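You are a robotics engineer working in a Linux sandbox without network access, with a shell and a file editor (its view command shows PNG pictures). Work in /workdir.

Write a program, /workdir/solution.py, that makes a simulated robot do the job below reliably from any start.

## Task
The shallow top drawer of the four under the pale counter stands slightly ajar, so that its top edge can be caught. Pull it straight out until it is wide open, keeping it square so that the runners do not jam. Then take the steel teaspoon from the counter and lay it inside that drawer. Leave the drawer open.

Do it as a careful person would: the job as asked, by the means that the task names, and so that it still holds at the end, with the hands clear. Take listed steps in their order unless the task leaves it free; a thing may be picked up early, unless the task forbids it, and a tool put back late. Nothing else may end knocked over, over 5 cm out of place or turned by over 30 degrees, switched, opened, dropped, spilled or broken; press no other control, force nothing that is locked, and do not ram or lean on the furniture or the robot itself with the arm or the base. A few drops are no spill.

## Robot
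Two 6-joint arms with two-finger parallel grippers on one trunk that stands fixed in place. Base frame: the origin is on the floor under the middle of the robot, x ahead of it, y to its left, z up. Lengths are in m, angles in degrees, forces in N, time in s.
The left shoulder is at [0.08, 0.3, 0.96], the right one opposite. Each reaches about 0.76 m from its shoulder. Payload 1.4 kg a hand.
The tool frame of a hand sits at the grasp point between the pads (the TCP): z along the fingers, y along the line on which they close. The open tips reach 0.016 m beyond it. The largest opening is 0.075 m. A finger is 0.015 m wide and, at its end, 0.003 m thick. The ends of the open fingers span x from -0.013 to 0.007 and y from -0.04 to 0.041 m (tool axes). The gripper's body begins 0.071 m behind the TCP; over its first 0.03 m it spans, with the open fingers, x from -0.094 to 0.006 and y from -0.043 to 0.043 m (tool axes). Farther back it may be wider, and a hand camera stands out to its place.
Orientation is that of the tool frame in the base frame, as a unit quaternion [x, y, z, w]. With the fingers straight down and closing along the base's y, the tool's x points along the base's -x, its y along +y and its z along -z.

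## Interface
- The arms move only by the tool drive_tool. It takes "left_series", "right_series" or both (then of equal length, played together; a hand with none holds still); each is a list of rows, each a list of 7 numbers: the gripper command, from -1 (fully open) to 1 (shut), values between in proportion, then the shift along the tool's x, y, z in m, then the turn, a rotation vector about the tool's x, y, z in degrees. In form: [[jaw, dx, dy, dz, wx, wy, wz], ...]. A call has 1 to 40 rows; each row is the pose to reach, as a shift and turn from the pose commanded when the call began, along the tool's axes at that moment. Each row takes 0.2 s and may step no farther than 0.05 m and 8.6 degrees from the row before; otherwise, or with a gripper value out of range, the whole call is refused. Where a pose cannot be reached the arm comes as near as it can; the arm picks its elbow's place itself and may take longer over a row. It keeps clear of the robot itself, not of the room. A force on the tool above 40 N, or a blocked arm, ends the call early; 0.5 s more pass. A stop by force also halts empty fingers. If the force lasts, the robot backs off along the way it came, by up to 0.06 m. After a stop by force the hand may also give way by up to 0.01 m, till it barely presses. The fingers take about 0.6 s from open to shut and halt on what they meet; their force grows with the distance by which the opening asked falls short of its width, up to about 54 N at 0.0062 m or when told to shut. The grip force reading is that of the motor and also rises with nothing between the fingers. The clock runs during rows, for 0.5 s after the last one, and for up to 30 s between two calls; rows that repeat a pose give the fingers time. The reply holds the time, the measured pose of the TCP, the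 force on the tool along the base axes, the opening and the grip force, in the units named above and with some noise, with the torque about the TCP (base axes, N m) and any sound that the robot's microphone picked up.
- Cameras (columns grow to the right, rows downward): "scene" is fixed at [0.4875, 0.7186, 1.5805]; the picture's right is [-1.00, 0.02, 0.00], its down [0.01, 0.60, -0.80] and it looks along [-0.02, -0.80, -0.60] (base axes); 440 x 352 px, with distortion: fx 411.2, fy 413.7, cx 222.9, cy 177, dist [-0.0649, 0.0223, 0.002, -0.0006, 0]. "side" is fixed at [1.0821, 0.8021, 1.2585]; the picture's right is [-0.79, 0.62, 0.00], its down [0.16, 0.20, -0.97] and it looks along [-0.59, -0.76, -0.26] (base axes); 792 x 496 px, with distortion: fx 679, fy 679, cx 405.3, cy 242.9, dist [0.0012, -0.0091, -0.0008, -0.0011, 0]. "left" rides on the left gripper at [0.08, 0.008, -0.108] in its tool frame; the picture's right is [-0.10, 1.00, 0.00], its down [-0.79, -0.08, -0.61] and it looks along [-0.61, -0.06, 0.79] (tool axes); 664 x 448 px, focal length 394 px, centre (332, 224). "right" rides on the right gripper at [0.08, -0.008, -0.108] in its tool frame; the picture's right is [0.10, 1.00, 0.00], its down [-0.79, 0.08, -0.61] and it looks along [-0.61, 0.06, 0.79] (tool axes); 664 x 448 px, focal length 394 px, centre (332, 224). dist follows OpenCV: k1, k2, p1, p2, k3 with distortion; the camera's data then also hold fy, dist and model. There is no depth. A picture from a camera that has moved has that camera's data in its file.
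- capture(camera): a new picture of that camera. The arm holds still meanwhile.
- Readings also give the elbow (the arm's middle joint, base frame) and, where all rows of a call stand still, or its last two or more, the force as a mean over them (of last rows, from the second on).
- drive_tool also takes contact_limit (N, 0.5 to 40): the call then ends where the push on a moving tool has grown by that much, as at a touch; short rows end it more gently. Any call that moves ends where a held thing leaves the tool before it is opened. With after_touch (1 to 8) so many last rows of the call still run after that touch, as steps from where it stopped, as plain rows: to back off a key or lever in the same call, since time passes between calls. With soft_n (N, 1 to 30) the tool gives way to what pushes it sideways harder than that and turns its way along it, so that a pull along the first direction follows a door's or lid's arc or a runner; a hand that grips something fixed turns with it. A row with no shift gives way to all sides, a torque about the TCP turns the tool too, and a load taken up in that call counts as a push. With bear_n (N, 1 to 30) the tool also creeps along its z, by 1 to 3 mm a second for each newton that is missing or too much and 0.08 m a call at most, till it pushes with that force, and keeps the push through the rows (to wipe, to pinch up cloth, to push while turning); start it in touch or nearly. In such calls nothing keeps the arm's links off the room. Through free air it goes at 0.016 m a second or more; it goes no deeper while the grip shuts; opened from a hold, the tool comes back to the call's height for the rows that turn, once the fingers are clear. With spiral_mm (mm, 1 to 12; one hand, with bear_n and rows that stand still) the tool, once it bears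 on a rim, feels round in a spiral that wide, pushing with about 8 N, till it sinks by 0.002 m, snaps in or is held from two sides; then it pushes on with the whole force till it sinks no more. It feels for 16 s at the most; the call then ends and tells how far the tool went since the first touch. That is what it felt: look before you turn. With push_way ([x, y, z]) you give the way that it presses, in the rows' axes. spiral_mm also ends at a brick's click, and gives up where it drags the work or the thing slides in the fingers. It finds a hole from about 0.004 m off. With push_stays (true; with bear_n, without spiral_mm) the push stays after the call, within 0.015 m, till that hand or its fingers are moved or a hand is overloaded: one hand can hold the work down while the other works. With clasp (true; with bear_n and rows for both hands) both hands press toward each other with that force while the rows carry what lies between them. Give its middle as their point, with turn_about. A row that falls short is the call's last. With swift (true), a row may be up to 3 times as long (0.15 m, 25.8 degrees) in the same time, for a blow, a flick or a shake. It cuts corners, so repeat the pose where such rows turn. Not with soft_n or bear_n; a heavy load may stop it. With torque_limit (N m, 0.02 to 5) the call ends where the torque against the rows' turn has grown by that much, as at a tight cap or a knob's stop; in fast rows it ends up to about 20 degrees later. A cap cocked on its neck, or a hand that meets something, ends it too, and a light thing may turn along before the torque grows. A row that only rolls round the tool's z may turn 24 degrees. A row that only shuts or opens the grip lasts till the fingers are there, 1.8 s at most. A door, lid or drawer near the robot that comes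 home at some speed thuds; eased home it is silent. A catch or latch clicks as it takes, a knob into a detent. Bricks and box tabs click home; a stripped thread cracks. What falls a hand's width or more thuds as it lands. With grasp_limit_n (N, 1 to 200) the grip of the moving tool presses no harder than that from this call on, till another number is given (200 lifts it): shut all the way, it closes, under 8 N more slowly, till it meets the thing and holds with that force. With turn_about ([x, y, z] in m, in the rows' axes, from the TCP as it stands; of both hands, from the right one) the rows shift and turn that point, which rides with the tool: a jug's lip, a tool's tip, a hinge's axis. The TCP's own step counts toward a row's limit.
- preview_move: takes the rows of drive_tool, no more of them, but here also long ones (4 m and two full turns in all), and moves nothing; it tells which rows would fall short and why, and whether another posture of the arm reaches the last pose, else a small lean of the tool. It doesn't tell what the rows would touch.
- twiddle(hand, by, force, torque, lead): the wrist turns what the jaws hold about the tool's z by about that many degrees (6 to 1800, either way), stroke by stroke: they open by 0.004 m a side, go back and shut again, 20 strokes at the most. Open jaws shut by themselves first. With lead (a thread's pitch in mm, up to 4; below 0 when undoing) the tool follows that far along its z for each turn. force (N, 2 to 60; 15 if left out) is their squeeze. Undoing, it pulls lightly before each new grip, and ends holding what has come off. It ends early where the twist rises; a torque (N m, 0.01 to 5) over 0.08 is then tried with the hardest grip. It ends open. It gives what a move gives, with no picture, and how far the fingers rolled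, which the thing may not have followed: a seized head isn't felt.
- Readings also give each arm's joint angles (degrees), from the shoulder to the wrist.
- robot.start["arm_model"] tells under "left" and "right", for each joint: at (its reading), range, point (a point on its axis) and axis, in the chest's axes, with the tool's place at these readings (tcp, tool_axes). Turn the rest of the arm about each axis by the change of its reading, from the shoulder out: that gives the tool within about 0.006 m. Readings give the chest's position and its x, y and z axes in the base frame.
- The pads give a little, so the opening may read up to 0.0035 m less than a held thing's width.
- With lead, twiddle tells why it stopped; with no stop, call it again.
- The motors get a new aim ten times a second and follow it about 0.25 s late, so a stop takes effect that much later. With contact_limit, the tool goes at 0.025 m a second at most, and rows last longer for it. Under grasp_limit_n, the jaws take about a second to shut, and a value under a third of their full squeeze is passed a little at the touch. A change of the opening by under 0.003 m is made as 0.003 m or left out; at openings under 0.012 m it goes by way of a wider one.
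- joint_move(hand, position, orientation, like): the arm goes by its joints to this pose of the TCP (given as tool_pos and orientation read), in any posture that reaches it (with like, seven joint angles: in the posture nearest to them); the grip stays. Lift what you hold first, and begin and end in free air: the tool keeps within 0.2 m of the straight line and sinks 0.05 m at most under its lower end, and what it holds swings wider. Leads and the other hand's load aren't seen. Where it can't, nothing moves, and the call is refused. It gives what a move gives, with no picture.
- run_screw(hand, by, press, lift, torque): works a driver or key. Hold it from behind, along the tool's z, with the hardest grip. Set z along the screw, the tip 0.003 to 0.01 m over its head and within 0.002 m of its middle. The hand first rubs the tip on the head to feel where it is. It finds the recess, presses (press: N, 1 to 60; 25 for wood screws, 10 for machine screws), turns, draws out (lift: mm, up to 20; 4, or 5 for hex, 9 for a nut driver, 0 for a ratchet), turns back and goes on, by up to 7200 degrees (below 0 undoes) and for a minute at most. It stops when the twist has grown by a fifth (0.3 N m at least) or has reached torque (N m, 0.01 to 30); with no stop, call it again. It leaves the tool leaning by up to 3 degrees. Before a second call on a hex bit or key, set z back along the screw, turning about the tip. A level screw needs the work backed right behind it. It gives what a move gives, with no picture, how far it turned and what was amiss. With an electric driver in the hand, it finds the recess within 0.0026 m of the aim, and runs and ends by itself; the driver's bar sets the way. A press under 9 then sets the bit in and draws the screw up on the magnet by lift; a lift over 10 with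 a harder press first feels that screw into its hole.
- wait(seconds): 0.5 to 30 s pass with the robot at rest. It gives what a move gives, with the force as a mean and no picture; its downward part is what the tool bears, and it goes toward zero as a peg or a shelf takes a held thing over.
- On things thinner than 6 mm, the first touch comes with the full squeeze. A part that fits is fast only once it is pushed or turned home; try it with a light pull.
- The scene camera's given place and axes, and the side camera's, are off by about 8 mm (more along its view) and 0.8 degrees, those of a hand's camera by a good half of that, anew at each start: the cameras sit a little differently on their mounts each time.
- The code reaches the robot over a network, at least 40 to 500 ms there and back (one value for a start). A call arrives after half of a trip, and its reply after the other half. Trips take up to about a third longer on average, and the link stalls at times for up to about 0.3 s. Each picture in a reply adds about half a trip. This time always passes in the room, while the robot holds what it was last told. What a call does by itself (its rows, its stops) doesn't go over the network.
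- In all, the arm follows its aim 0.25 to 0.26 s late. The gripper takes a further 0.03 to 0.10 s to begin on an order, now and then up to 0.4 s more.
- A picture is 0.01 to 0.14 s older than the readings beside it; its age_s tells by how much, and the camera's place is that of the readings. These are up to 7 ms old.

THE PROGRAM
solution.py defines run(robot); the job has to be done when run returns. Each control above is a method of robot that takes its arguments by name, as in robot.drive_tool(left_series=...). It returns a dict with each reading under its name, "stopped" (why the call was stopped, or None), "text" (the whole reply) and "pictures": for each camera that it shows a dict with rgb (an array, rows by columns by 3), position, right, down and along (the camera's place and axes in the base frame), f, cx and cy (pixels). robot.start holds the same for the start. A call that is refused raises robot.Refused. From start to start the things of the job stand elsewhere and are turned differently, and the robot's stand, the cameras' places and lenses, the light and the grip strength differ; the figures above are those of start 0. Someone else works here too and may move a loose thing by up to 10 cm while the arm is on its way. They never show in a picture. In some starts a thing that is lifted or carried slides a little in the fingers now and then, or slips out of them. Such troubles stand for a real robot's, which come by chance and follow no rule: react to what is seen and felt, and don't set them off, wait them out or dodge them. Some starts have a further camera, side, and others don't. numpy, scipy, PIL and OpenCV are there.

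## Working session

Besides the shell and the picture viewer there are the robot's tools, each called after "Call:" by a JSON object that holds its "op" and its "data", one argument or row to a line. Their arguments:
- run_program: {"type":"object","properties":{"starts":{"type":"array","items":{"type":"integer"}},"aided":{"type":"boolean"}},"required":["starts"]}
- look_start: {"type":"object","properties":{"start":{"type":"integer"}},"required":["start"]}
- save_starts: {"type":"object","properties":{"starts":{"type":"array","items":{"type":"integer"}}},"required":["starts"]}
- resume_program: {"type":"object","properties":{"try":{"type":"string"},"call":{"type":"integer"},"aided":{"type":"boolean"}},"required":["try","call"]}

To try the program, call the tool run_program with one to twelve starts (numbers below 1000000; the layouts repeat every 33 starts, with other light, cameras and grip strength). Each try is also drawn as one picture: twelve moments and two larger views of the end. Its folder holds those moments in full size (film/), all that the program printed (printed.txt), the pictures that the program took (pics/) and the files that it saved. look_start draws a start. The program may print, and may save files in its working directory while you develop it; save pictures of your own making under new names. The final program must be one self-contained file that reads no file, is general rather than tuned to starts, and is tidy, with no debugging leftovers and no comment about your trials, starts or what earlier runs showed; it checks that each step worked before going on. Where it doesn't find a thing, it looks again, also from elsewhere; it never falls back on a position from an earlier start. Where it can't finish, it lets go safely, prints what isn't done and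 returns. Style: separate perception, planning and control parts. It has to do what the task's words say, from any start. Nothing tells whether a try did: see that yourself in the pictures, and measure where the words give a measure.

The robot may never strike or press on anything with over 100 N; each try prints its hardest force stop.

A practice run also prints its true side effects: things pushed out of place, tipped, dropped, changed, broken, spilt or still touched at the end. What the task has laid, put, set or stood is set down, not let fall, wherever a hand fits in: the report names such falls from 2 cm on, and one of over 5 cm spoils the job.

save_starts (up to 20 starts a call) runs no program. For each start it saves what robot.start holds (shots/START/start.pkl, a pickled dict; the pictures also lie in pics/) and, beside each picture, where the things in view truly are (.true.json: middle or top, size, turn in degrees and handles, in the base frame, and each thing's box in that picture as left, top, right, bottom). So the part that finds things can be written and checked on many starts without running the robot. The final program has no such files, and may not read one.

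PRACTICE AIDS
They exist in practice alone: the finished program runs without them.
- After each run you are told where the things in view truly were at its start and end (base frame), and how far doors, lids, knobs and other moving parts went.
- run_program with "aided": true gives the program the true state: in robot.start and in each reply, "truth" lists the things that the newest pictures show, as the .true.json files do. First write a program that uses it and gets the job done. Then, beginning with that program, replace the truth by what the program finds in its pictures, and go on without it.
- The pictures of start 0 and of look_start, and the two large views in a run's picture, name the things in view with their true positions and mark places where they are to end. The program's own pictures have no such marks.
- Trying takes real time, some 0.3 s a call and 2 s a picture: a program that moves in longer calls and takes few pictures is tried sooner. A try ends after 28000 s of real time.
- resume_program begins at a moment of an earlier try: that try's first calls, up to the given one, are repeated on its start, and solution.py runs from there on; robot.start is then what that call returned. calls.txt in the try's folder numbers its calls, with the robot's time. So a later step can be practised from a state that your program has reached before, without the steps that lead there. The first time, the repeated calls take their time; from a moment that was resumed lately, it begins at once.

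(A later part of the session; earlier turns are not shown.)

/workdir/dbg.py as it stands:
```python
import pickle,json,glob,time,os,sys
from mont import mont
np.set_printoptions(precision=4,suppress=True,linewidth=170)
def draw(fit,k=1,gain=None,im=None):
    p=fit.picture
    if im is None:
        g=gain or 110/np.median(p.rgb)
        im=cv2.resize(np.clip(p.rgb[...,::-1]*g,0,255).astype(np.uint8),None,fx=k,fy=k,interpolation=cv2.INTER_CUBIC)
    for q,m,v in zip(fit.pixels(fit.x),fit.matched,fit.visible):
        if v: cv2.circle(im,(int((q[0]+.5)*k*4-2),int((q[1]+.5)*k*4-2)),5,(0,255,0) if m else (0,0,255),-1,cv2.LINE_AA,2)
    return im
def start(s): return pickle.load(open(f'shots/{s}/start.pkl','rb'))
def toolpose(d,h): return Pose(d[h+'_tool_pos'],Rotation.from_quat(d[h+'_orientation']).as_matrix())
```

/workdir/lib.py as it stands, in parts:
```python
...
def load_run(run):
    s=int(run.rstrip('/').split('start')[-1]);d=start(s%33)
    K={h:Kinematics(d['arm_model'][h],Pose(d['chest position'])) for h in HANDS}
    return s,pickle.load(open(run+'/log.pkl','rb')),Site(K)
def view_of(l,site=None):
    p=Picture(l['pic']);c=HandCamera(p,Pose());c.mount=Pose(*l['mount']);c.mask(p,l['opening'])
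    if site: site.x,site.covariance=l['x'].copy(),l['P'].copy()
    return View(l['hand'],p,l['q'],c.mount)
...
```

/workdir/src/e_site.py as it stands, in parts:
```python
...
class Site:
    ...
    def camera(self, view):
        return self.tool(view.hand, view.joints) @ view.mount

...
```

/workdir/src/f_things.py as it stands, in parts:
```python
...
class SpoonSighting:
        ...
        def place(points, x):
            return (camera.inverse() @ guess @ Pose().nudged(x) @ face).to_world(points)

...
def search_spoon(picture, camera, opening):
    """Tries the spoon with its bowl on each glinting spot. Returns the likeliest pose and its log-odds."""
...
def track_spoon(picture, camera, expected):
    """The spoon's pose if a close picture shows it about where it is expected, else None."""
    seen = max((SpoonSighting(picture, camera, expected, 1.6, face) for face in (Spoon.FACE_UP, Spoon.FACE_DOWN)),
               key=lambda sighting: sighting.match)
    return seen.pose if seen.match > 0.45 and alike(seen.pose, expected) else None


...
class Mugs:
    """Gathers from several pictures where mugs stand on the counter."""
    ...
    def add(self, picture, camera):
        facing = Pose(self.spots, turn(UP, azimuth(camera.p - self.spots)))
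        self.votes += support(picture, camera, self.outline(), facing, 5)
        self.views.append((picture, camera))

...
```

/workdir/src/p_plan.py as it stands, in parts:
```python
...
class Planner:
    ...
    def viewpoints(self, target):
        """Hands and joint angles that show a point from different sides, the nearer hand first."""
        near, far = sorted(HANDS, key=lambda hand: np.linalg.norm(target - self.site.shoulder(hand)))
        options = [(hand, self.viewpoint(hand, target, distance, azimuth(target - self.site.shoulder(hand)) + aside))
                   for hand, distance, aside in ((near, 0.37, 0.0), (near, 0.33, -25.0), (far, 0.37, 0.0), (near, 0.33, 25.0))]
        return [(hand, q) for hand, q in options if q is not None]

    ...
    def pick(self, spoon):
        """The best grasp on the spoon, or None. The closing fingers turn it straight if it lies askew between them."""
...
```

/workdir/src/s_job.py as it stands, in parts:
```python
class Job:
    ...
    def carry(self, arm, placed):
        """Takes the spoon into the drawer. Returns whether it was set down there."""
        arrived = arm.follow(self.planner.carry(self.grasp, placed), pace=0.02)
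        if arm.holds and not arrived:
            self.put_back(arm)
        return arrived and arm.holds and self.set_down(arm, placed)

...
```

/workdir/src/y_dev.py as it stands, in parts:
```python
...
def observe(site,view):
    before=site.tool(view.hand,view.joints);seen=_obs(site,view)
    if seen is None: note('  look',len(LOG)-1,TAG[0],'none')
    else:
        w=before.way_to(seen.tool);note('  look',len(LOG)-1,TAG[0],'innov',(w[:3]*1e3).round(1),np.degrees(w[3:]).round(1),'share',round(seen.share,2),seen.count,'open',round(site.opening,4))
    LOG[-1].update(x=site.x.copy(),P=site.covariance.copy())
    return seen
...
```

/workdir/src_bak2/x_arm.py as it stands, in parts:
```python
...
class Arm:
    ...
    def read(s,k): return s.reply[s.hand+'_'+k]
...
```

```bash
cd /workdir && dmesg 2>/dev/null | tail -5; cat /sys/fs/cgroup/memory.events /sys/fs/cgroup/memory.peak /sys/fs/cgroup/memory.max 2>/dev/null; free -m; ls runs/010_start102; tail -2 runs/010_start102/calls.txt; cat > t31.py <<'E'
exec(open('lib.py').read())
import resource,tracemalloc
s,L,site=load_run('runs/010_start110');L=L[:14]
tracemalloc.start()
def m(name,f):
    tracemalloc.reset_peak();a=tracemalloc.get_traced_memory()[0];t=time.process_time();r=f();b,p=tracemalloc.get_traced_memory();print(name,'peak',(p-a)>>20,'kept',(b-a)>>20,'s',round(time.process_time()-t,2));return r
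v=m('view',lambda:view_of(L[10],site));m('observe',lambda:site.observe(v));cam=site.camera(v);M=Mugs();P=Planner(site)
m('mugs',lambda:M.add(v.picture,cam));P.columns=m('col',M.columns);q,o=m('search',lambda:search_spoon(v.picture,cam,site.opening));m('track',lambda:track_spoon(v.picture,cam,q))
g=m('pick',lambda:P.pick(q));pl=m('place',lambda:P.place(g));m('carry',lambda:P.carry(g,pl));m('vp',lambda:P.viewpoints(q.p));m('pull',P.pull)
E
python t31.py; cut -c1-170 runs/010_start110/printed.txt | grep -v '^ *$' | sed -n 56,75p
```

```text
               total        used        free      shared  buff/cache   available
Mem:            3984         361        3546          13         296        3623
Swap:              0           0           0
calls.txt
film
film.png
pics
printed.txt
solution.py
38 78.6 s drive_tool
39 78.7 s capture
view peak 46 kept 13 s 0.07
observe peak 45 kept 27 s 0.49
mugs peak 116 kept 6 s 0.3
col peak 13 kept 6 s 0.05
search peak 168 kept 6 s 0.78
track peak 14 kept 6 s 0.13
pick peak 97 kept 0 s 0.62
place peak 87 kept 1 s 0.22
carry peak 51 kept 0 s 1.36
vp peak 36 kept 0 s 0.27
pull peak 0 kept 0 s 0.03
  r t 101.3 n 1 at [-0.0615  0.3613  0.9277] q [-6. 29. 81. 38. 89. -5.] F [2.8, -2.0, 3.9] op 0.0048 57.3  
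  r t 103.1 n 5 at [-0.0424  0.3768  0.9392] q [-7. 28. 80. 46. 89. -4.] F [4.9, -0.9, -1.8] op 0.0048 57.2  
  r t 104.6 n 4 at [-0.05    0.3727  0.9602] q [-7. 26. 77. 46. 89. -5.] F [-2.0, -0.1, -2.7] op 0.0048 57.1  
## pinch 13 True 0.0048
  r t 108.5 n 24 at [-0.0202  0.2298  0.9823] q [ 9. 47. 39. 61. 97. 11.] F [-0.8, -0.4, -1.9] op 0.0 41.5 stopped in row 8 (right hand): the held thing left the tool; th
## ! carry 108.5 stopped in row 8 (right hand): the held thing left the tool; the commanded pose is now the {'stopped in row 8 (right hand)': 'the held thing left the too
## carry 13 False [0.14 0.135 0.77 -154 25 0]
  r t 109.8 n 1 at [-0.02    0.2295  0.982 ] q [ 9. 47. 39. 61. 97. 11.] F [0.1, 0.0, 0.0] op 0.0299 0.2  
  r t 111.1 n 1 at [-0.0199  0.2295  0.9818] q [ 9. 48. 39. 61. 97. 11.] F [0.0, 0.0, -1.2] op 0.0748 0.0  
  r t 113.6 n 7 at [0.071  0.3442 1.094 ] q [ 8. 19. 57. 76. 92.  1.] F [4.9, 1.3, 2.5] op 0.0748 0.2  
  look 14 sight_spoon innov [ 0.7  0.1 -0.3] [ 0.  -0.   0.1] share 0.89 47 open 0.4677
search_spoon 14 (-0.267,0.307,0.91,4) -2.7 
  r t 116.9 n 2 at [0.0219 0.3686 1.0936] q [ 0. 20. 55. 75. 92.  1.] F [-3.8, -0.1, -1.9] op 0.0748 0.0  
  look 15 sight_spoon innov [ 0.9 -0.5  0.1] [-0.1 -0.   0.1] share 0.95 69 open 0.4677
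search_spoon 15 (-0.265,0.306,0.91,8) -3.6 
  r t 120.8 n 5 at [0.0229 0.2325 1.0799] q [11. 36. 39. 64. 92.  1.] F [-12.0, -3.3, -8.7] op 0.0748 0.0  
  look 16 sight_spoon innov [ 0.   0.  -0.3] [ 0.1 -0.  -0. ] share 0.95 61 open 0.4677
search_spoon 16 (-0.183,0.116,0.91,35) -3.8 
  r t 125.7 n 10 at [-0.0028  0.4971  1.0764] q [-17.  13.  68.  77.  92.   0.] F [7.4, -2.7, 5.4] op 0.0748 0.1  
  look 17 sight_spoon innov [ 0.9 -0.2  0.1] [-0.1  0.   0. ] share 0.74 32 open 0.4677
```

View /workdir/runs/010_start110/film.png

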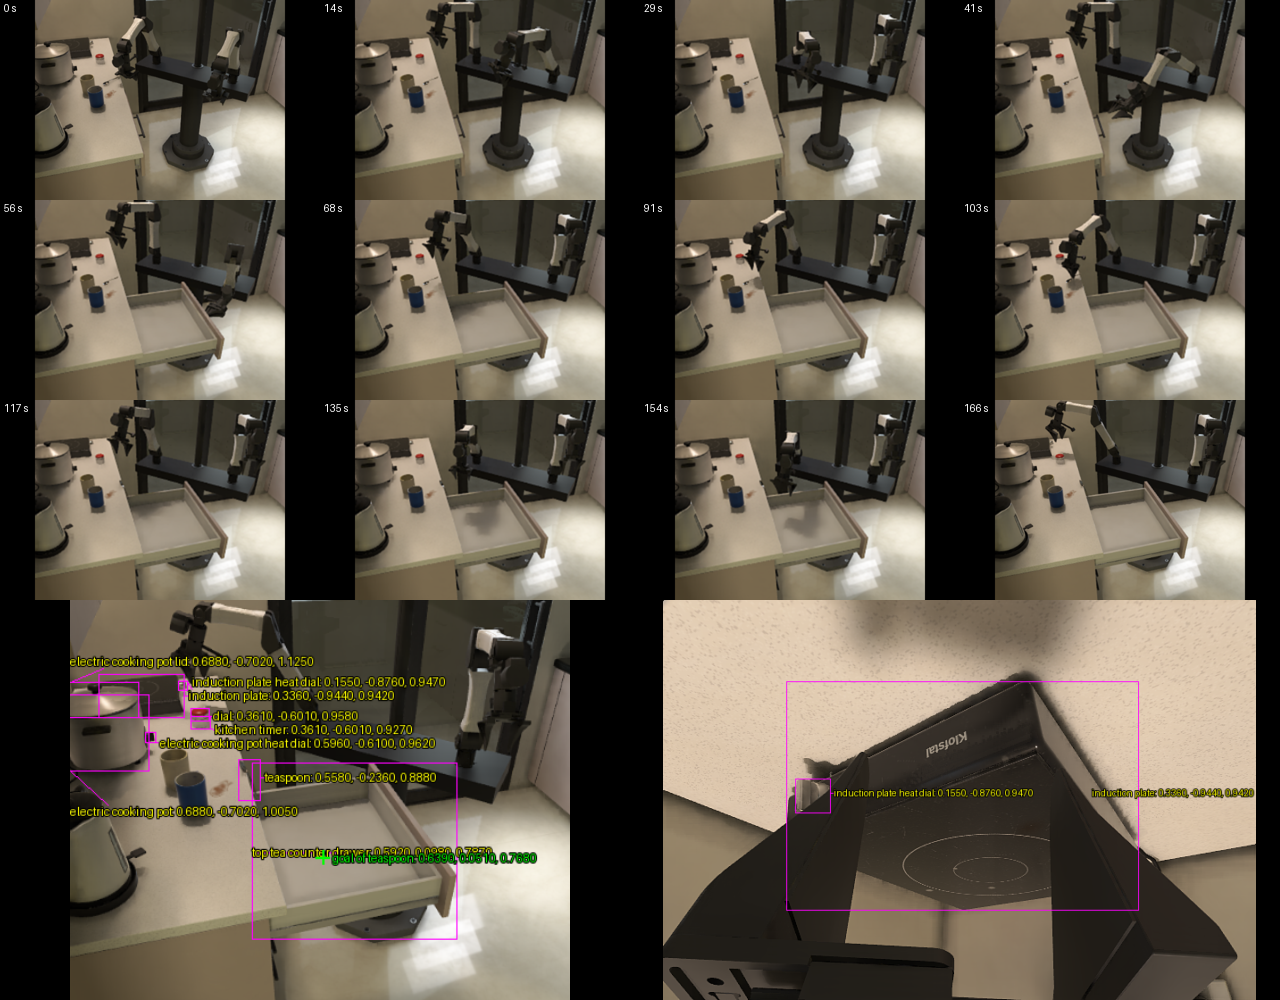

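```bash
cd /workdir && ls && wc -l src/* && cat mk.sh && cat src/a_geom.py src/b_edges.py
```

```text
R.pkl
__pycache__
ba.py
cam.py
dbg.py
e1.py
e2.py
e3.py
e4.py
e5.py
err12.pkl
err31.pkl
err5.pkl
explib.py
fing.pkl
kin.py
lib.py
mk.sh
mont.py
o12.txt
o31.txt
o5.txt
old_geom.py
pics
runs
shots
showlog.py
solution.py
src
src_bak1
src_bak2
start0
summ.py
t1.py
t10.py
t11.py
t12.py
t13.py
t14.py
t15.py
t16.py
t17.py
t18.py
t19.py
t2.py
t20.py
t21.py
t22.py
t23.py
t24.py
t25.py
t26.py
t27.py
t28.py
t29.py
t3.py
t30.py
t31.py
t4.py
t5.py
t6.py
t7.py
t8.py
t9.py
v
  150 src/a_geom.py
  168 src/b_edges.py
   70 src/c_hand.py
   78 src/d_cabinet.py
  176 src/e_site.py
  164 src/f_things.py
  217 src/p_plan.py
   93 src/r_arm.py
  264 src/s_job.py
   68 src/y_dev.py
 1448 total
#!/bin/bash
if [ "$1" = final ]; then cat src/[a-w]_*.py > solution.py; else cat src/[a-w]_*.py src/y_dev.py > solution.py; fi; python -m py_compile solution.py
import contextlib

import cv2
import numpy as np
from scipy.spatial.transform import Rotation

UP = np.array([0.0, 0.0, 1.0])
HANDS = ("left", "right")


# ======================================================================
# Geometry
# ======================================================================

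def unit(v):
    v = np.asarray(v, float)
    return v / np.linalg.norm(v, axis=-1, keepdims=True)


def turn(axis, degrees):
    """Rotation matrix about an axis; a stack of them for an array of angles."""
    return Rotation.from_rotvec(np.multiply.outer(np.radians(degrees), unit(axis))).as_matrix()


def heading(degrees):
    a = np.radians(degrees)
    return np.stack([np.cos(a), np.sin(a), np.zeros_like(a)], -1)


def azimuth(v):
    return np.degrees(np.arctan2(v[..., 1], v[..., 0]))


def wrap(degrees):
    return (degrees + 180.0) % 360.0 - 180.0


def grid(*axes):
    return [a.ravel() for a in np.meshgrid(*axes, indexing="ij")]


def tool_axes(toward, tilt, bank=0.0, roll=0.0):
    """Tool orientation: fingers down, then raised by `tilt` toward an azimuth,
    banked about that azimuth and rolled about the fingers."""
    down = np.diag([-1.0, 1.0, -1.0])
    return turn(UP, toward) @ turn([1, 0, 0], bank) @ turn([0, -1, 0], tilt) @ down @ turn(UP, roll)


class Pose:
    """A rigid placement (position p, rotation matrix R), or a stack of them."""

    def __init__(self, p=(0.0, 0.0, 0.0), R=np.eye(3)):
        p, R = np.asarray(p, float), np.asarray(R, float)
        stack = np.broadcast_shapes(p.shape[:-1], R.shape[:-2])
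        self.p, self.R = np.broadcast_to(p, stack + (3,)).copy(), np.broadcast_to(R, stack + (3, 3)).copy()

    def __getitem__(self, index):
        return Pose(self.p[index], self.R[index])

    def __matmul__(self, other):
        return Pose(self.p + (self.R @ other.p[..., None])[..., 0], self.R @ other.R)

    def inverse(self):
        return Pose(R=self.R.swapaxes(-1, -2)) @ Pose(-self.p)

    def to_world(self, points):
        return np.asarray(points, float) @ self.R.swapaxes(-1, -2) + (self.p[:, None] if self.p.ndim > 1 else self.p)

    def to_local(self, points):
        return self.inverse().to_world(points)

    def shifted(self, by):
        return Pose(self.p + by, self.R)

    def backed_off(self, by):
        return self.shifted(-by * self.R[..., 2])

    def nudged(self, x):
        """Shifted by x[:3] and turned about its own origin by the rotation vector x[3:6]."""
        return Pose(self.p + x[..., :3], Rotation.from_rotvec(x[..., 3:6]).as_matrix() @ self.R)

    def way_to(self, other):
        """The nudge that turns this pose into the other."""
        rotation = Rotation.from_matrix(other.R @ self.R.swapaxes(-1, -2))
        return np.concatenate([other.p - self.p, rotation.as_rotvec()], -1)

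    def line_to(self, other, count=20):
        return self.nudged(np.outer(np.linspace(0, 1, count), self.way_to(other)))


class Kinematics:
    """Forward and closed-form inverse kinematics of one arm, from the robot's arm model."""

    LIVE = [0, 1, 3, 4, 5, 6]
    UPRIGHT = np.array([0.0, 0.0, 90.0, 0.0, 90.0, 0.0])

    def __init__(self, model, chest):
        self.at = np.array(model["at"], float)[self.LIVE]
        self.range = np.array(model["range"], float)[self.LIVE]
        self.points = chest.to_world(np.array(model["point"], float)[self.LIVE])
        self.axes = unit(np.array(model["axis"], float)[self.LIVE] @ chest.R.T)
        self.tool = chest @ Pose(model["tcp"], Rotation.from_matrix(np.transpose(model["tool_axes"])).as_matrix())
        links = self.links(self.UPRIGHT)
        points = np.array([link.to_world(point) for link, point in zip(links, self.points)])
        axes = np.array([link.R @ axis for link, axis in zip(links, self.axes)])
        wrist = np.array([points[4, 0], points[0, 1], points[5, 2]])
        self.upright, self.base = self.forward(self.UPRIGHT), points[0]
        self.signs = np.sign([axes[0, 2], axes[4, 2], axes[5, 0]])
        self.wrist_in_tool = self.upright.to_local(wrist)
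        planar = [complex(p[0] - self.base[0], p[2]) for p in (points[1], points[2], points[3], wrist)]
        self.shoulder = planar[0]
        self.upper_arm, self.forearm, self.knuckle = np.diff(planar)

    def links(self, q):
        """How far each link has moved from where the model shows it."""
        links = [Pose()]
        for point, axis, angle in zip(self.points, self.axes, (q - self.at).T):
            R = turn(axis, angle)
            links.append(links[-1] @ Pose(point - R @ point, R))
        return links[1:]

    def forward(self, q):
        return self.links(q)[-1] @ self.tool

    def inverse(self, pose):
        """Elbow-up joint angles, and by how many mm the arm could stretch further."""
        wrist = pose.p + pose.R @ self.wrist_in_tool
        radial = wrist - self.base
        yaw = azimuth(radial)
        M = turn(UP, -yaw) @ pose.R @ self.upright.R.T
        pitch = np.arctan2(-M[..., 2, 0], M[..., 0, 0])
        swing = np.degrees(np.arcsin(np.clip(M[..., 1, 0], -1, 1)))
        roll = np.degrees(np.arctan2(-M[..., 1, 2], M[..., 1, 1]))
        span = np.hypot(radial[..., 0], radial[..., 1]) + 1j * wrist[..., 2] - self.shoulder
        span = span - self.knuckle * np.exp(-1j * pitch)
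        a, b = abs(self.upper_arm), abs(self.forearm)
        bend = np.arccos(np.clip((abs(span) ** 2 - a * a - b * b) / (2 * a * b), -1, 1))
        lift = np.angle(self.upper_arm) - np.angle(span) + np.angle(a + b * np.exp(-1j * bend))
        elbow = bend + np.angle(self.forearm / self.upper_arm)
        q = self.UPRIGHT + np.stack([self.signs[0] * yaw, np.degrees(lift), np.degrees(elbow),
                                     wrap(np.degrees(pitch - lift - elbow)),
                                     self.signs[1] * swing, self.signs[2] * roll], -1)
        return q, (a + b - abs(span)) * 1000.0

    def slack(self, q):
        """How far joint angles are from a joint's end (degrees) or from a straight elbow (mm)."""
        a, b = abs(self.upper_arm), abs(self.forearm)
        bend = np.radians(q[..., 2] - self.UPRIGHT[2]) - np.angle(self.forearm / self.upper_arm)
        stretch = np.sign(bend) * (a + b - abs(a + b * np.exp(1j * bend))) * 1000.0
        return np.minimum(np.minimum(q - self.range[:, 0], self.range[:, 1] - q).min(-1) - 4.0, stretch - 2.0)


# ======================================================================
# Perception: fitting outlines of known shapes to pictures
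# ======================================================================

class Picture:
    """A hand-camera picture, prepared for finding edges in it."""

    SECTORS, CONTRAST = 16, 0.015

    def __init__(self, data):
        self.f, self.centre = float(data["f"]), np.array([data["cx"], data["cy"]]) - 0.5
        axes = Rotation.from_matrix(np.c_[data["right"], data["down"], data["along"]]).as_matrix()
        self.camera = Pose(data["position"], axes)
        self.rgb = np.asarray(data["rgb"], np.float32)
        self.log = cv2.GaussianBlur(np.log(self.rgb + 0.12 * np.median(self.rgb) + 1.0), (0, 0), 0.7)
        self.open = np.ones(self.rgb.shape[:2], bool)
        self.edges, self.widened = self.find_edges(), {}

    def project(self, points):
        """Pixels of points given in the camera's frame."""
        return points[..., :2] / np.maximum(points[..., 2:], 0.01) * self.f + self.centre

    def rays(self, pixels):
        flat = (np.asarray(pixels, float) - self.centre) / self.f
        return np.concatenate([flat, np.ones_like(flat[..., :1])], -1)

    def shows(self, pixels):
        x, y = np.rint(np.moveaxis(pixels, -1, 0)).astype(int)
        h, w = self.open.shape
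        return (x >= 3) & (y >= 3) & (x < w - 3) & (y < h - 3) & self.open[y.clip(0, h - 1), x.clip(0, w - 1)]

    def sample(self, image, pixels):
        flat = np.float32(pixels).reshape(len(pixels), -1, 2)
        values = cv2.remap(image, flat, None, cv2.INTER_LINEAR, borderMode=cv2.BORDER_REPLICATE)
        return values.reshape(pixels.shape[:-1] + image.shape[2:])

    def texture(self, blur, most):
        """How much the brightness varies round each pixel."""
        grey = cv2.GaussianBlur(self.log.mean(2), (0, 0), blur)
        return np.minimum(cv2.morphologyEx(grey, cv2.MORPH_GRADIENT, np.ones((3, 3))), most)

    def find_edges(self):
        """Per direction, 0..255: first how much it brightens that way, then how much it changes at all."""
        smooth = cv2.GaussianBlur(self.log, (0, 0), 1.0)
        gx, gy = (cv2.Sobel(smooth, cv2.CV_32F, *d) / 8 for d in ((1, 0), (0, 1)))
        mean, maps = np.full((1, 3), 1 / 3), []
        for c, s, _ in np.float32(heading(np.arange(self.SECTORS // 2) * 360 / self.SECTORS)):
            along = gx * c + gy * s
            rise, change = cv2.transform(along, mean), cv2.transform(np.abs(along), mean)
            strength = np.maximum([rise, -rise, change] - 1.5 * cv2.transform(np.abs(gy * c - gx * s), mean), 0) ** 2
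            maps.append(np.uint8(255 * strength / (strength + self.CONTRAST ** 2)))
        return np.concatenate(np.stack(maps, 1))

    def edges_within(self, blur):
        """The edge maps, widened by so many pixels, and the mean of each."""
        if blur not in self.widened:
            disc = cv2.getStructuringElement(cv2.MORPH_ELLIPSE, (blur | 1, blur | 1))
            wide = np.stack([cv2.GaussianBlur(cv2.dilate(m * self.open, disc), (0, 0), blur / 2.5) for m in self.edges])
            self.widened[blur] = wide, wide.mean((1, 2), where=self.open)
        return self.widened[blur]

    def hide(self, hidden):
        self.open, self.widened = ~hidden, {}


class Outline:
    """Points on a shape's visible edges, each with a tangent, an outward direction,
    whether the inside is known to be the darker side, and a part label."""

    def __init__(self, rows):
        columns = [np.concatenate(c) for c in zip(*rows)]
        self.points, self.tangents, self.outward, self.dark, self.part = columns

    def only(self, keep):
        return Outline([[c[keep] for c in (self.points, self.tangents, self.outward, self.dark, self.part)]])

    @staticmethod
    def row(points, tangents, outward, dark, part):
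        points = np.atleast_2d(points)
        n = len(points)
        return (points, np.broadcast_to(unit(tangents), (n, 3)), np.broadcast_to(outward, (n, 3)),
                np.full(n, dark), np.full(n, part, object))

    @staticmethod
    def line(a, b, count, outward=UP, dark=False, part=""):
        a, b = np.array(a, float), np.array(b, float)
        return Outline.row(a + np.outer((np.arange(count) + 0.5) / count, b - a), b - a, outward, dark, part)


class Fit:
    """Finds the parameters x, normally spread about zero by `spread`, for which an outline lies on a
    picture's edges. place(points, x) gives the points in the camera's frame, also for a stack of x."""

    def __init__(self, picture, outline, place, spread):
        self.picture, self.outline, self.place, self.spread = picture, outline, place, np.asarray(spread, float)
        self.x = np.zeros(len(self.spread))
        self.matched = self.visible = np.zeros(len(outline.points), bool)
        self.covariance = np.diag(self.spread ** 2)

    def pixels(self, x, lean=0.0):
        return self.picture.project(self.place(self.outline.points + lean, x))

    def normals(self, x):
        here, ahead, beside = (self.pixels(x, 1e-4 * d) for d in (0.0, self.outline.tangents, self.outline.outward))
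        n = unit((ahead - here + 1e-12)[..., ::-1] * [1, -1])
        return here, n * np.where((n * (beside - here)).sum(-1, keepdims=True) < 0, -1.0, 1.0)

    def evidence(self, pixels, normals, blur):
        """For each point, how much of an edge with that normal there is near that pixel."""
        (maps, means), sectors = self.picture.edges_within(blur), self.picture.SECTORS
        sector = np.rint(azimuth(normals) / 360 * sectors).astype(int) % sectors
        layer = np.where(self.outline.dark, sector, sectors + sector % (sectors // 2))
        col, row = np.rint(np.moveaxis(pixels, -1, 0)).astype(int)
        found = maps[layer, row.clip(0, maps.shape[1] - 1), col.clip(0, maps.shape[2] - 1)]
        return (found - means[layer]) / 255 * self.picture.shows(pixels)

    def search(self, blurs=(12, 7, 4, 2), tries=3000, weight=60.0):
        """Annealed random search, from coarse to fine."""
        rng = np.random.default_rng(0)
        xs = self.x + rng.standard_normal((2 * tries, len(self.x))) * self.spread
        for blur in np.repeat(blurs, 2).tolist():
            evidence = self.evidence(self.pixels(xs), self.normals(self.x)[1], blur).mean(1)
            best = xs[np.argsort(0.5 * ((xs / self.spread) ** 2).sum(1) - weight * evidence)[:tries // 40]]
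            self.x = best[0]
            a, b, c = best[rng.integers(len(best), size=(3, tries))]
            jitter = rng.standard_normal(a.shape) * self.spread * blur / 150
            xs = np.r_[best, a + (b - c) * rng.uniform(0, 0.6, (tries, 1)) + jitter]
        return self

    def offsets(self, here, normals, reach):
        """Distance along each normal to the likeliest edge, and whether there is one."""
        steps = np.arange(-reach - 2, reach + 3)
        sideways = normals[:, ::-1] * [1, -1]
        px = (here[:, None, None] + steps[:, None, None] * normals[:, None, None]
              + np.arange(-2, 3)[:, None] * sideways[:, None, None])
        profile = self.picture.sample(self.picture.log, px).mean(2)
        slope = (profile[:, 2:] - profile[:, :-2]) / 2
        strength = np.where(self.outline.dark[:, None], slope.mean(2), np.abs(slope).mean(2))
        left, mid, right = strength[:, :-2], strength[:, 1:-1], strength[:, 2:]
        merit = np.sqrt(np.maximum(mid, 0)) * (mid >= left) * (mid >= right) / (1 + (steps[2:-2] / reach) ** 2)
        at = np.arange(len(here)), merit.argmax(1)
        fine = (right[at] - left[at]) / np.maximum(2 * (2 * mid[at] - left[at] - right[at]), 1e-9)
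        return steps[2:-2][at[1]] + fine.clip(-0.5, 0.5), merit[at] ** 2 > self.picture.CONTRAST * 0.7

    def refine(self, reaches=(5, 4, 3, 2, 2), noise=1.5):
        """Robust Gauss-Newton steps that pull the outline onto the nearest edges."""
        for reach in reaches:
            here, normals = self.normals(self.x)
            offsets, found = self.offsets(here, normals, reach)
            self.visible = self.picture.shows(here)
            J = ((self.pixels(self.x + np.diag(self.spread) * 1e-3) - here) * normals).sum(2).T * 1e3
            step = np.zeros(len(self.x))
            for _ in range(5):
                miss = offsets - J @ step
                weights = found * self.visible / (1 + (miss / (0.4 * reach)) ** 2) ** 2 / noise ** 2
                information = (J.T * weights) @ J + np.eye(len(step))
                step = np.linalg.solve(information, J.T @ (weights * offsets) - self.x / self.spread)
            self.x = self.x + step * self.spread
        self.matched = found & self.visible & (np.abs(miss) < 1.3)
        self.covariance = np.linalg.inv(information) * np.outer(self.spread, self.spread)
        return self

    def share(self, part=None):
        """The share of the visible outline (or of one part of it) that lies on edges."""
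        chosen = self.visible if part is None else self.visible & (self.outline.part == part)
        return (self.matched & chosen).sum() / max(chosen.sum(), 4)
```

```bash
cd /workdir && cat src/c_hand.py src/d_cabinet.py src/e_site.py
```

```text
class Gripper:
    """The shape of a gripper in its tool frame. The fingers' y is counted from the pad outward."""

    WIDEST, PINCH_POINT = 0.075, np.array([0.0, 0.0, 0.011])
    OUTER_EDGE = np.array([[0.0064, 0.0023, 0.0153], [0.0064, 0.0071, -0.0118], [0.0064, 0.0203, -0.044]])
    INNER_EDGE = np.array([[0.0054, 0.0002, 0.0164], [-0.006, 0.0002, 0.0172],
                           [-0.0261, 0.0002, -0.009], [-0.0391, 0.0002, -0.03]])
    ROOT = np.array([[0.006, 0.0235, -0.06], [0.006, 0.0, -0.07], [-0.06, 0.0, -0.06]])
    RAIL = np.array([[0.003, -0.1, -0.059], [0.003, 0.1, -0.059]])
    WRIST = np.array([[-0.044, 0.0, z, 0.036] for z in (-0.125, -0.17, -0.21)] + [[-0.11, 0.0, -0.175, 0.042]])
    CAMERA = np.array([[0.04, 0.0, -0.122, 0.01], [0.0885, 0.0, -0.119, 0.017]])
    LENS = np.array([0.08, 0.0, -0.108])

    @classmethod
    def finger(cls, points, opening, side):
        return (points + [0.0, opening / 2, 0.0]) * [1, side, 1]

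    @classmethod
    def fingertips(cls, opening):
        """Spheres (x, y, z, radius) on the fingers' ends."""
        corners = np.r_[cls.OUTER_EDGE[:1], cls.INNER_EDGE[1:2]]
        return np.c_[np.concatenate([cls.finger(corners, opening, side) for side in (-1, 1)]), np.zeros(4)]

    @classmethod
    def spheres(cls, opening):
        """Spheres that cover the rest of the fingers, the gripper's body, the wrist and the camera."""
        corners = np.r_[cls.OUTER_EDGE[1:], cls.INNER_EDGE[2:], cls.ROOT]
        fingers = np.concatenate([cls.finger(corners, opening, side) for side in (-1, 1)])
        body = np.stack(grid([-0.08, -0.045, -0.008], [-0.04, 0.0, 0.04], [-0.085], [0.016]), 1)
        return np.r_[np.c_[fingers, np.zeros(len(fingers))], body, cls.WRIST, cls.CAMERA]

    @classmethod
    def outline(cls, opening):
        rows = []
        for side in (-1, 1):
            outer, inner = (cls.finger(edge, opening, side) for edge in (cls.OUTER_EDGE, cls.INNER_EDGE))
            rows += [Outline.line(a, b, 10, [0, side, 0], True) for a, b in zip(outer, outer[1:])]
            rows += [Outline.line(a, b, n, [0, -side, 0], True) for a, b, n in zip(inner, inner[1:], (4, 10, 8))]
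            rows.append(Outline.line(outer[0], inner[0], 2, [0, 0, 1], True))
        return Outline(rows)


class HandCamera:
    """Where a camera really sits on its gripper, measured on the fingers that it sees."""

    SPREAD = np.array([0.005, 0.005, 0.009, 0.008, 0.008, 0.008])

    def __init__(self, picture, tool):
        self.nominal = tool.inverse() @ picture.camera
        self.mount, self.share = self.nominal, 0.0

    def calibrate(self, picture, opening):
        to_camera = self.nominal.inverse()
        fit = Fit(picture, Gripper.outline(opening), lambda points, x: to_camera.nudged(x).to_world(points),
                  self.SPREAD).search(tries=1000).refine()
        if fit.share() > max(self.share, 0.5):
            self.mount, self.share = to_camera.nudged(fit.x).inverse(), fit.share()

    def mask(self, picture, opening):
        """Marks the pixels that the gripper hides."""
        hidden = np.zeros(picture.open.shape, np.uint8)
        corners = np.r_[Gripper.OUTER_EDGE, Gripper.INNER_EDGE, Gripper.ROOT]
        for side in (-1, 1):
            pixels = picture.project(self.mount.to_local(Gripper.finger(corners, opening, side)))
            cv2.fillConvexPoly(hidden, cv2.convexHull(np.int32(pixels)), 1)
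        rail = picture.project(self.mount.to_local(Gripper.RAIL))
        cv2.fillConvexPoly(hidden, np.int32(np.r_[rail, rail[::-1] + [0, 1000]]), 1)
        picture.hide(cv2.dilate(hidden, cv2.getStructuringElement(cv2.MORPH_ELLIPSE, (11, 11))) > 0)


class Cabinet:
    """The shape of the drawer unit. Its frame lies on the floor under the counter's edge, in the middle
    of the drawers: x is the way they slide out, y runs along the counter, z is up."""

    TOP, SLAB_BOTTOM, EDGE, FREE_END, DEPTH = 0.910, 0.8815, 0.0014, -0.3136, 0.6
    BAR_HEIGHTS, BAR_HALF, BAR_RADIUS, POST = (0.805, 0.6583, 0.5114, 0.3858), 0.0998, 0.0056, 0.0804
    FACE, FRONT_BACK, FRONT_HALF, FRONT_BOTTOM, FRONT_TOP = -0.0386, -0.0568, 0.2918, 0.7333, 0.8771
    GAPS = (0.585, 0.438)
    INNER_FRONT, INNER_HALF, WALL, WALL_TOP, FLOOR = -0.066, 0.2444, 0.0118, 0.8483, 0.7697
    TRAVEL = 0.475

    @classmethod
    def boxes(cls, opening):
        """Solid parts as (low corner, high corner)."""
        outer = cls.INNER_HALF + cls.WALL
        inner_front = opening + cls.INNER_FRONT
        return np.array([
            [[-cls.DEPTH, cls.FREE_END, cls.SLAB_BOTTOM], [cls.EDGE, 1.2, cls.TOP]],
            [[-cls.DEPTH, -cls.FRONT_HALF, 0.0], [cls.FACE, 1.2, cls.FRONT_BOTTOM]],
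            [[-cls.DEPTH, cls.FRONT_HALF, 0.0], [cls.FACE, 1.2, cls.SLAB_BOTTOM]],
            [[opening + cls.FRONT_BACK, -cls.FRONT_HALF, cls.FRONT_BOTTOM],
             [opening + cls.FACE, cls.FRONT_HALF, cls.FRONT_TOP]],
            [[-cls.DEPTH, -outer, cls.FLOOR - cls.WALL], [inner_front, outer, cls.FLOOR]],
            [[-cls.DEPTH, -outer, cls.FLOOR], [inner_front, -cls.INNER_HALF, cls.WALL_TOP]],
            [[-cls.DEPTH, cls.INNER_HALF, cls.FLOOR], [inner_front, outer, cls.WALL_TOP]]])

    @classmethod
    def hides(cls, points, eye, opening):
        """Which points cannot be seen from the eye."""
        low, high = (cls.boxes(opening) + [[0.001], [-0.001]]).transpose(1, 0, 2)
        way = (eye - points)[:, None] + 1e-12
        a, b = (low - points[:, None]) / way, (high - points[:, None]) / way
        enter, leave = np.minimum(a, b).max(2).clip(0), np.maximum(a, b).min(2).clip(max=1)
        return (enter < leave).any(1)

    @staticmethod
    def rod(a, b, radius, count, eye, part):
        """Both flanks of a dark rod."""
        a, b = np.array(a, float), np.array(b, float)
        side = unit(np.cross(b - a, a - eye))
        return [Outline.line(a + s * radius * side, b + s * radius * side, count, s * side, True, part) for s in (-1, 1)]

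    @classmethod
    def handle(cls, x, z, count, eye, part):
        rows = cls.rod([x, -cls.BAR_HALF, z], [x, cls.BAR_HALF, z], cls.BAR_RADIUS, count, eye, part)
        away = unit(([x, 0, z] - eye) * [1, 0, 1])
        side = np.cross([0, 1, 0], away)
        for s in (-1, 1):
            end = [x, s * cls.BAR_HALF, z] + cls.BAR_RADIUS * away * np.sign(s * eye[1] - cls.BAR_HALF)
            rows.append(Outline.line(end - 0.002 * side, end + 0.002 * side, 2, [0, s, 0], True, part))
            rows += cls.rod([x + cls.FACE, s * cls.POST, z], [x - 0.012, s * cls.POST, z], 0.0045, 2, eye, part)
        return rows

    @classmethod
    def outline(cls, eye, opening):
        """What is seen from the eye. The parts "handle", "front" and "box" move with the drawer."""
        line, half = Outline.line, cls.FRONT_HALF
        rows = cls.handle(opening, cls.BAR_HEIGHTS[0], 16, eye, "handle")
        for z in cls.BAR_HEIGHTS[1:]:
            rows += cls.handle(0.0, z, 8, eye, "lower")
        for z in cls.GAPS:
            rows += cls.rod([cls.FACE, -half, z], [cls.FACE, half, z], 0.002, 8, eye, "gap")
        rows += cls.rod([cls.FACE, half + 0.002, 0.3], [cls.FACE, half + 0.002, 0.73], 0.002, 8, eye, "gap")
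        for z in (cls.TOP, cls.SLAB_BOTTOM):
            rows.append(line([cls.EDGE, cls.FREE_END, z], [cls.EDGE, 0.6, z], 40, part="slab"))
        rows.append(line([cls.EDGE, cls.FREE_END, cls.TOP], [-0.4, cls.FREE_END, cls.TOP], 12, part="slab"))
        face, back = opening + cls.FACE, opening + cls.FRONT_BACK
        for x, z in ((face, cls.FRONT_TOP), (face, cls.FRONT_BOTTOM), (back, cls.FRONT_TOP)):
            rows.append(line([x, -half, z], [x, half, z], 20, part="front"))
        for s in (-1, 1):
            rows.append(line([face, s * half, cls.FRONT_BOTTOM], [face, s * half, cls.FRONT_TOP], 6, [0, s, 0], part="front"))
            for y in (cls.INNER_HALF, cls.INNER_HALF + cls.WALL):
                rows.append(line([-0.1, s * y, cls.WALL_TOP], [back, s * y, cls.WALL_TOP], 12, part="wall"))
            rows.append(line([-0.1, s * cls.INNER_HALF, cls.FLOOR], [back, s * cls.INNER_HALF, cls.FLOOR], 12, part="wall"))
        outline = Outline(rows)
        return outline.only(~cls.hides(outline.points, eye, opening))


class View:
    """A picture, with the joint angles at which it was taken and the camera's place on the hand."""

    def __init__(self, hand, picture, joints, mount):
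        self.hand, self.picture, self.joints, self.mount = hand, picture, joints, mount


class Sighting:
    """The cabinet's outline fitted to a view. It gives the tool's pose in the cabinet's frame and the
    drawer's opening, starting from a guess of both and the 7 x 7 covariance of that guess."""

    def __init__(self, view, tool, opening, covariance):
        self.view, self.guess, self.guessed_opening = view, tool, opening
        self.root = np.linalg.cholesky(covariance)
        self.fit = self.aim(np.zeros(7)).search().refine()
        self.fit = self.aim(self.fit.x).refine((3, 2, 2))
        self.tool, self.opening = self.decode(self.fit.x)
        self.covariance = self.root @ self.fit.covariance @ self.root.T
        self.share, self.count = self.fit.share(), self.fit.matched.sum()

    def decode(self, x):
        change = self.root @ x
        return self.guess.nudged(change), self.guessed_opening + change[6]

    def aim(self, x):
        tool, opening = self.decode(x)
        camera, picture = tool @ self.view.mount, self.view.picture
        outline = Cabinet.outline(camera.p, opening)
        off_centre = np.abs(picture.project(camera.to_local(outline.points)) - picture.centre)
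        outline = outline.only((off_centre < picture.centre + 40).all(1))
        slides = np.isin(outline.part, ("handle", "front"))[:, None] * [1.0, 0.0, 0.0]

        def place(points, x):
            change = x @ self.root.T
            points = points + slides * (self.guessed_opening + change[..., 6, None, None] - opening)
            return (self.guess.nudged(change) @ self.view.mount).to_local(points)

        fit = Fit(picture, outline, place, np.ones(7))
        fit.x = x
        return fit


def dark_strokes(picture):
    """The two end pixels of each thin, dark, straight stroke, longest first."""
    grey = picture.log.mean(2)
    depth = cv2.morphologyEx(grey, cv2.MORPH_BLACKHAT, cv2.getStructuringElement(cv2.MORPH_ELLIPSE, (21, 21)))
    dark = cv2.morphologyEx(np.uint8((depth > 0.35) & picture.open), cv2.MORPH_OPEN, np.ones((3, 3)))
    count, labels = cv2.connectedComponents(dark)
    strokes = []
    for label in range(1, count):
        pixels = np.argwhere(labels == label)[:, ::-1].astype(np.float32)
        if len(pixels) > 100:
            along, centre = cv2.fitLine(pixels, cv2.DIST_L1, 0, 0.01, 0.01).reshape(2, 2)
            reach = (pixels - centre) @ along
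            if np.ptp(reach) ** 2 > 5 * len(pixels):
                strokes.append((np.ptp(reach), centre + np.outer([reach.min(), reach.max()], along)))
    return [ends for _, ends in sorted(strokes, key=lambda stroke: -stroke[0])]


def search_cabinet(view, tool):
    """Takes each dark stroke for one of the bar handles, until the whole cabinet fits the picture."""
    camera, ajar = tool @ view.mount, 0.04
    guesses = []
    for ends in dark_strokes(view.picture)[:8]:
        rays = view.picture.rays(ends) @ camera.R.T
        if rays[:, 2].max() > -0.1:
            continue
        rays /= -rays[:, 2:]
        drop = 2 * Cabinet.BAR_HALF / np.linalg.norm(rays[0] - rays[1])
        middle = camera.p + drop * rays.mean(0)
        out = unit(np.cross(rays[0] - rays[1], UP))
        axes = turn(UP, azimuth(out * np.sign(out @ (camera.p - middle))))
        for level, z in enumerate(Cabinet.BAR_HEIGHTS):
            bar = np.array([ajar * (level == 0), 0.0, z])
            misfit = abs(middle[2] - z) / drop
            if misfit < 0.3:
                guesses.append((misfit + 0.1 * level, bar, Pose(middle - axes @ bar, axes).inverse() @ tool))
    for _, bar, guess in sorted(guesses, key=lambda g: g[0])[:6]:
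        about_bar = np.diag([0.012] * 3 + [0.07] * 3 + [0.025])
        about_bar[:3, 3:6] = 0.07 * np.cross(np.eye(3), guess.p - bar).T
        seen = Sighting(view, guess, ajar, about_bar @ about_bar.T)
        if seen.share > 0.75 and seen.count > 100 and seen.fit.share("handle") > 0.6 and seen.opening > -0.01:
            return seen
    return None


class Site:
    """Where the cabinet stands, how far its drawer is out, and how each arm's readings err:
    one Kalman state, which every sighting of the cabinet refines."""

    ARM = {"left": slice(4, 19), "right": slice(19, 34)}
    ARM_SPREAD = np.r_[1.5, 2.0, 3.0, 3.0, 3.0, 3.0, [0.02] * 3, [0.002] * 3, [0.006] * 3]
    SPREAD = np.r_[0.05, 0.05, 8.0, 0.05, ARM_SPREAD, ARM_SPREAD]
    UNMODELLED = np.diag(np.r_[[0.0015] * 3, [0.004] * 3, 0.0005] ** 2)
    WORKING_POSTURES = np.array([[0.0, 25.0, 95.0, 60.0, 90.0, 0.0], [0.0, 60.0, 60.0, 20.0, 90.0, 0.0]])

    def __init__(self, kinematics):
        self.kinematics = kinematics
        self.x = np.zeros(len(self.SPREAD))
        information = np.diag(self.SPREAD ** -2.0)
        for hand in HANDS:
            for q in self.WORKING_POSTURES:
                tip = self.jacobian(hand, q)[:3, self.ARM[hand]] / 0.01
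                information[self.ARM[hand], self.ARM[hand]] += tip.T @ tip
        self.covariance = np.linalg.inv(information)

    @property
    def opening(self):
        return self.x[3]

    @staticmethod
    def cabinet(x):
        return Pose([x[0], x[1], 0.0], turn(UP, x[2]))

    def shoulder(self, hand):
        return self.cabinet(self.x).to_local(self.kinematics[hand].base)

    def tool(self, hand, q, x=None):
        """The tool's true pose, in the cabinet's frame, at these joint readings."""
        x = self.x if x is None else x
        error = x[self.ARM[hand]]
        flange = self.kinematics[hand].forward(q + error[:6]).shifted(error[6:9])
        return self.cabinet(x).inverse() @ flange @ Pose().nudged(error[9:])

    def joints(self, hand, tool):
        """The joint readings that bring the tool to a true pose, and their slack (below 0: out of reach)."""
        error = self.x[self.ARM[hand]]
        flange = self.cabinet(self.x) @ tool @ Pose().nudged(error[9:]).inverse()
        q, spare = self.kinematics[hand].inverse(flange.shifted(-error[6:9]))
        q = q - error[:6]
        return q, np.minimum(spare, self.kinematics[hand].slack(q))

    def camera(self, view):
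        return self.tool(view.hand, view.joints) @ view.mount

    def jacobian(self, hand, q):
        here = self.tool(hand, q)
        H = np.zeros((7, len(self.x)))
        for i in np.r_[0:3, self.ARM[hand]]:
            step = np.eye(len(self.x))[i] * self.SPREAD[i] * 1e-3
            H[:6, i] = here.way_to(self.tool(hand, q, self.x + step)) / step[i]
        H[6, 3] = 1.0
        return H

    def begin(self, seen):
        """Sets the cabinet where a first sighting puts it."""
        read = self.kinematics[seen.view.hand].forward(seen.view.joints)
        yaw = azimuth((read.R @ seen.tool.R.T)[:, 0])
        self.x[:4] = *(read.p - turn(UP, yaw) @ seen.tool.p)[:2], yaw, seen.opening
        self.absorb(seen)

    def absorb(self, seen):
        hand, q, prior = seen.view.hand, seen.view.joints, self.x
        for _ in range(3):
            H = self.jacobian(hand, q)
            miss = np.r_[self.tool(hand, q).way_to(seen.tool), seen.opening - self.opening] + H @ (self.x - prior)
            expected = H @ self.covariance @ H.T + self.UNMODELLED
            gain = self.covariance @ H.T @ np.linalg.inv(expected)
            self.x = prior + gain @ miss
        self.covariance -= gain @ (expected - seen.covariance) @ gain.T

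    def observe(self, view):
        """Refines the state with a view. Returns the sighting, or None where the cabinet was not recognised."""
        H = self.jacobian(view.hand, view.joints)
        expected = H @ self.covariance @ H.T + self.UNMODELLED
        seen = Sighting(view, self.tool(view.hand, view.joints), self.opening, expected)
        if seen.share < 0.55 or seen.count < 20:
            return None
        self.absorb(seen)
        return seen

    def drawer_moved(self, by, doubt):
        self.x[3] += by
        self.covariance[3, 3] += doubt ** 2
```

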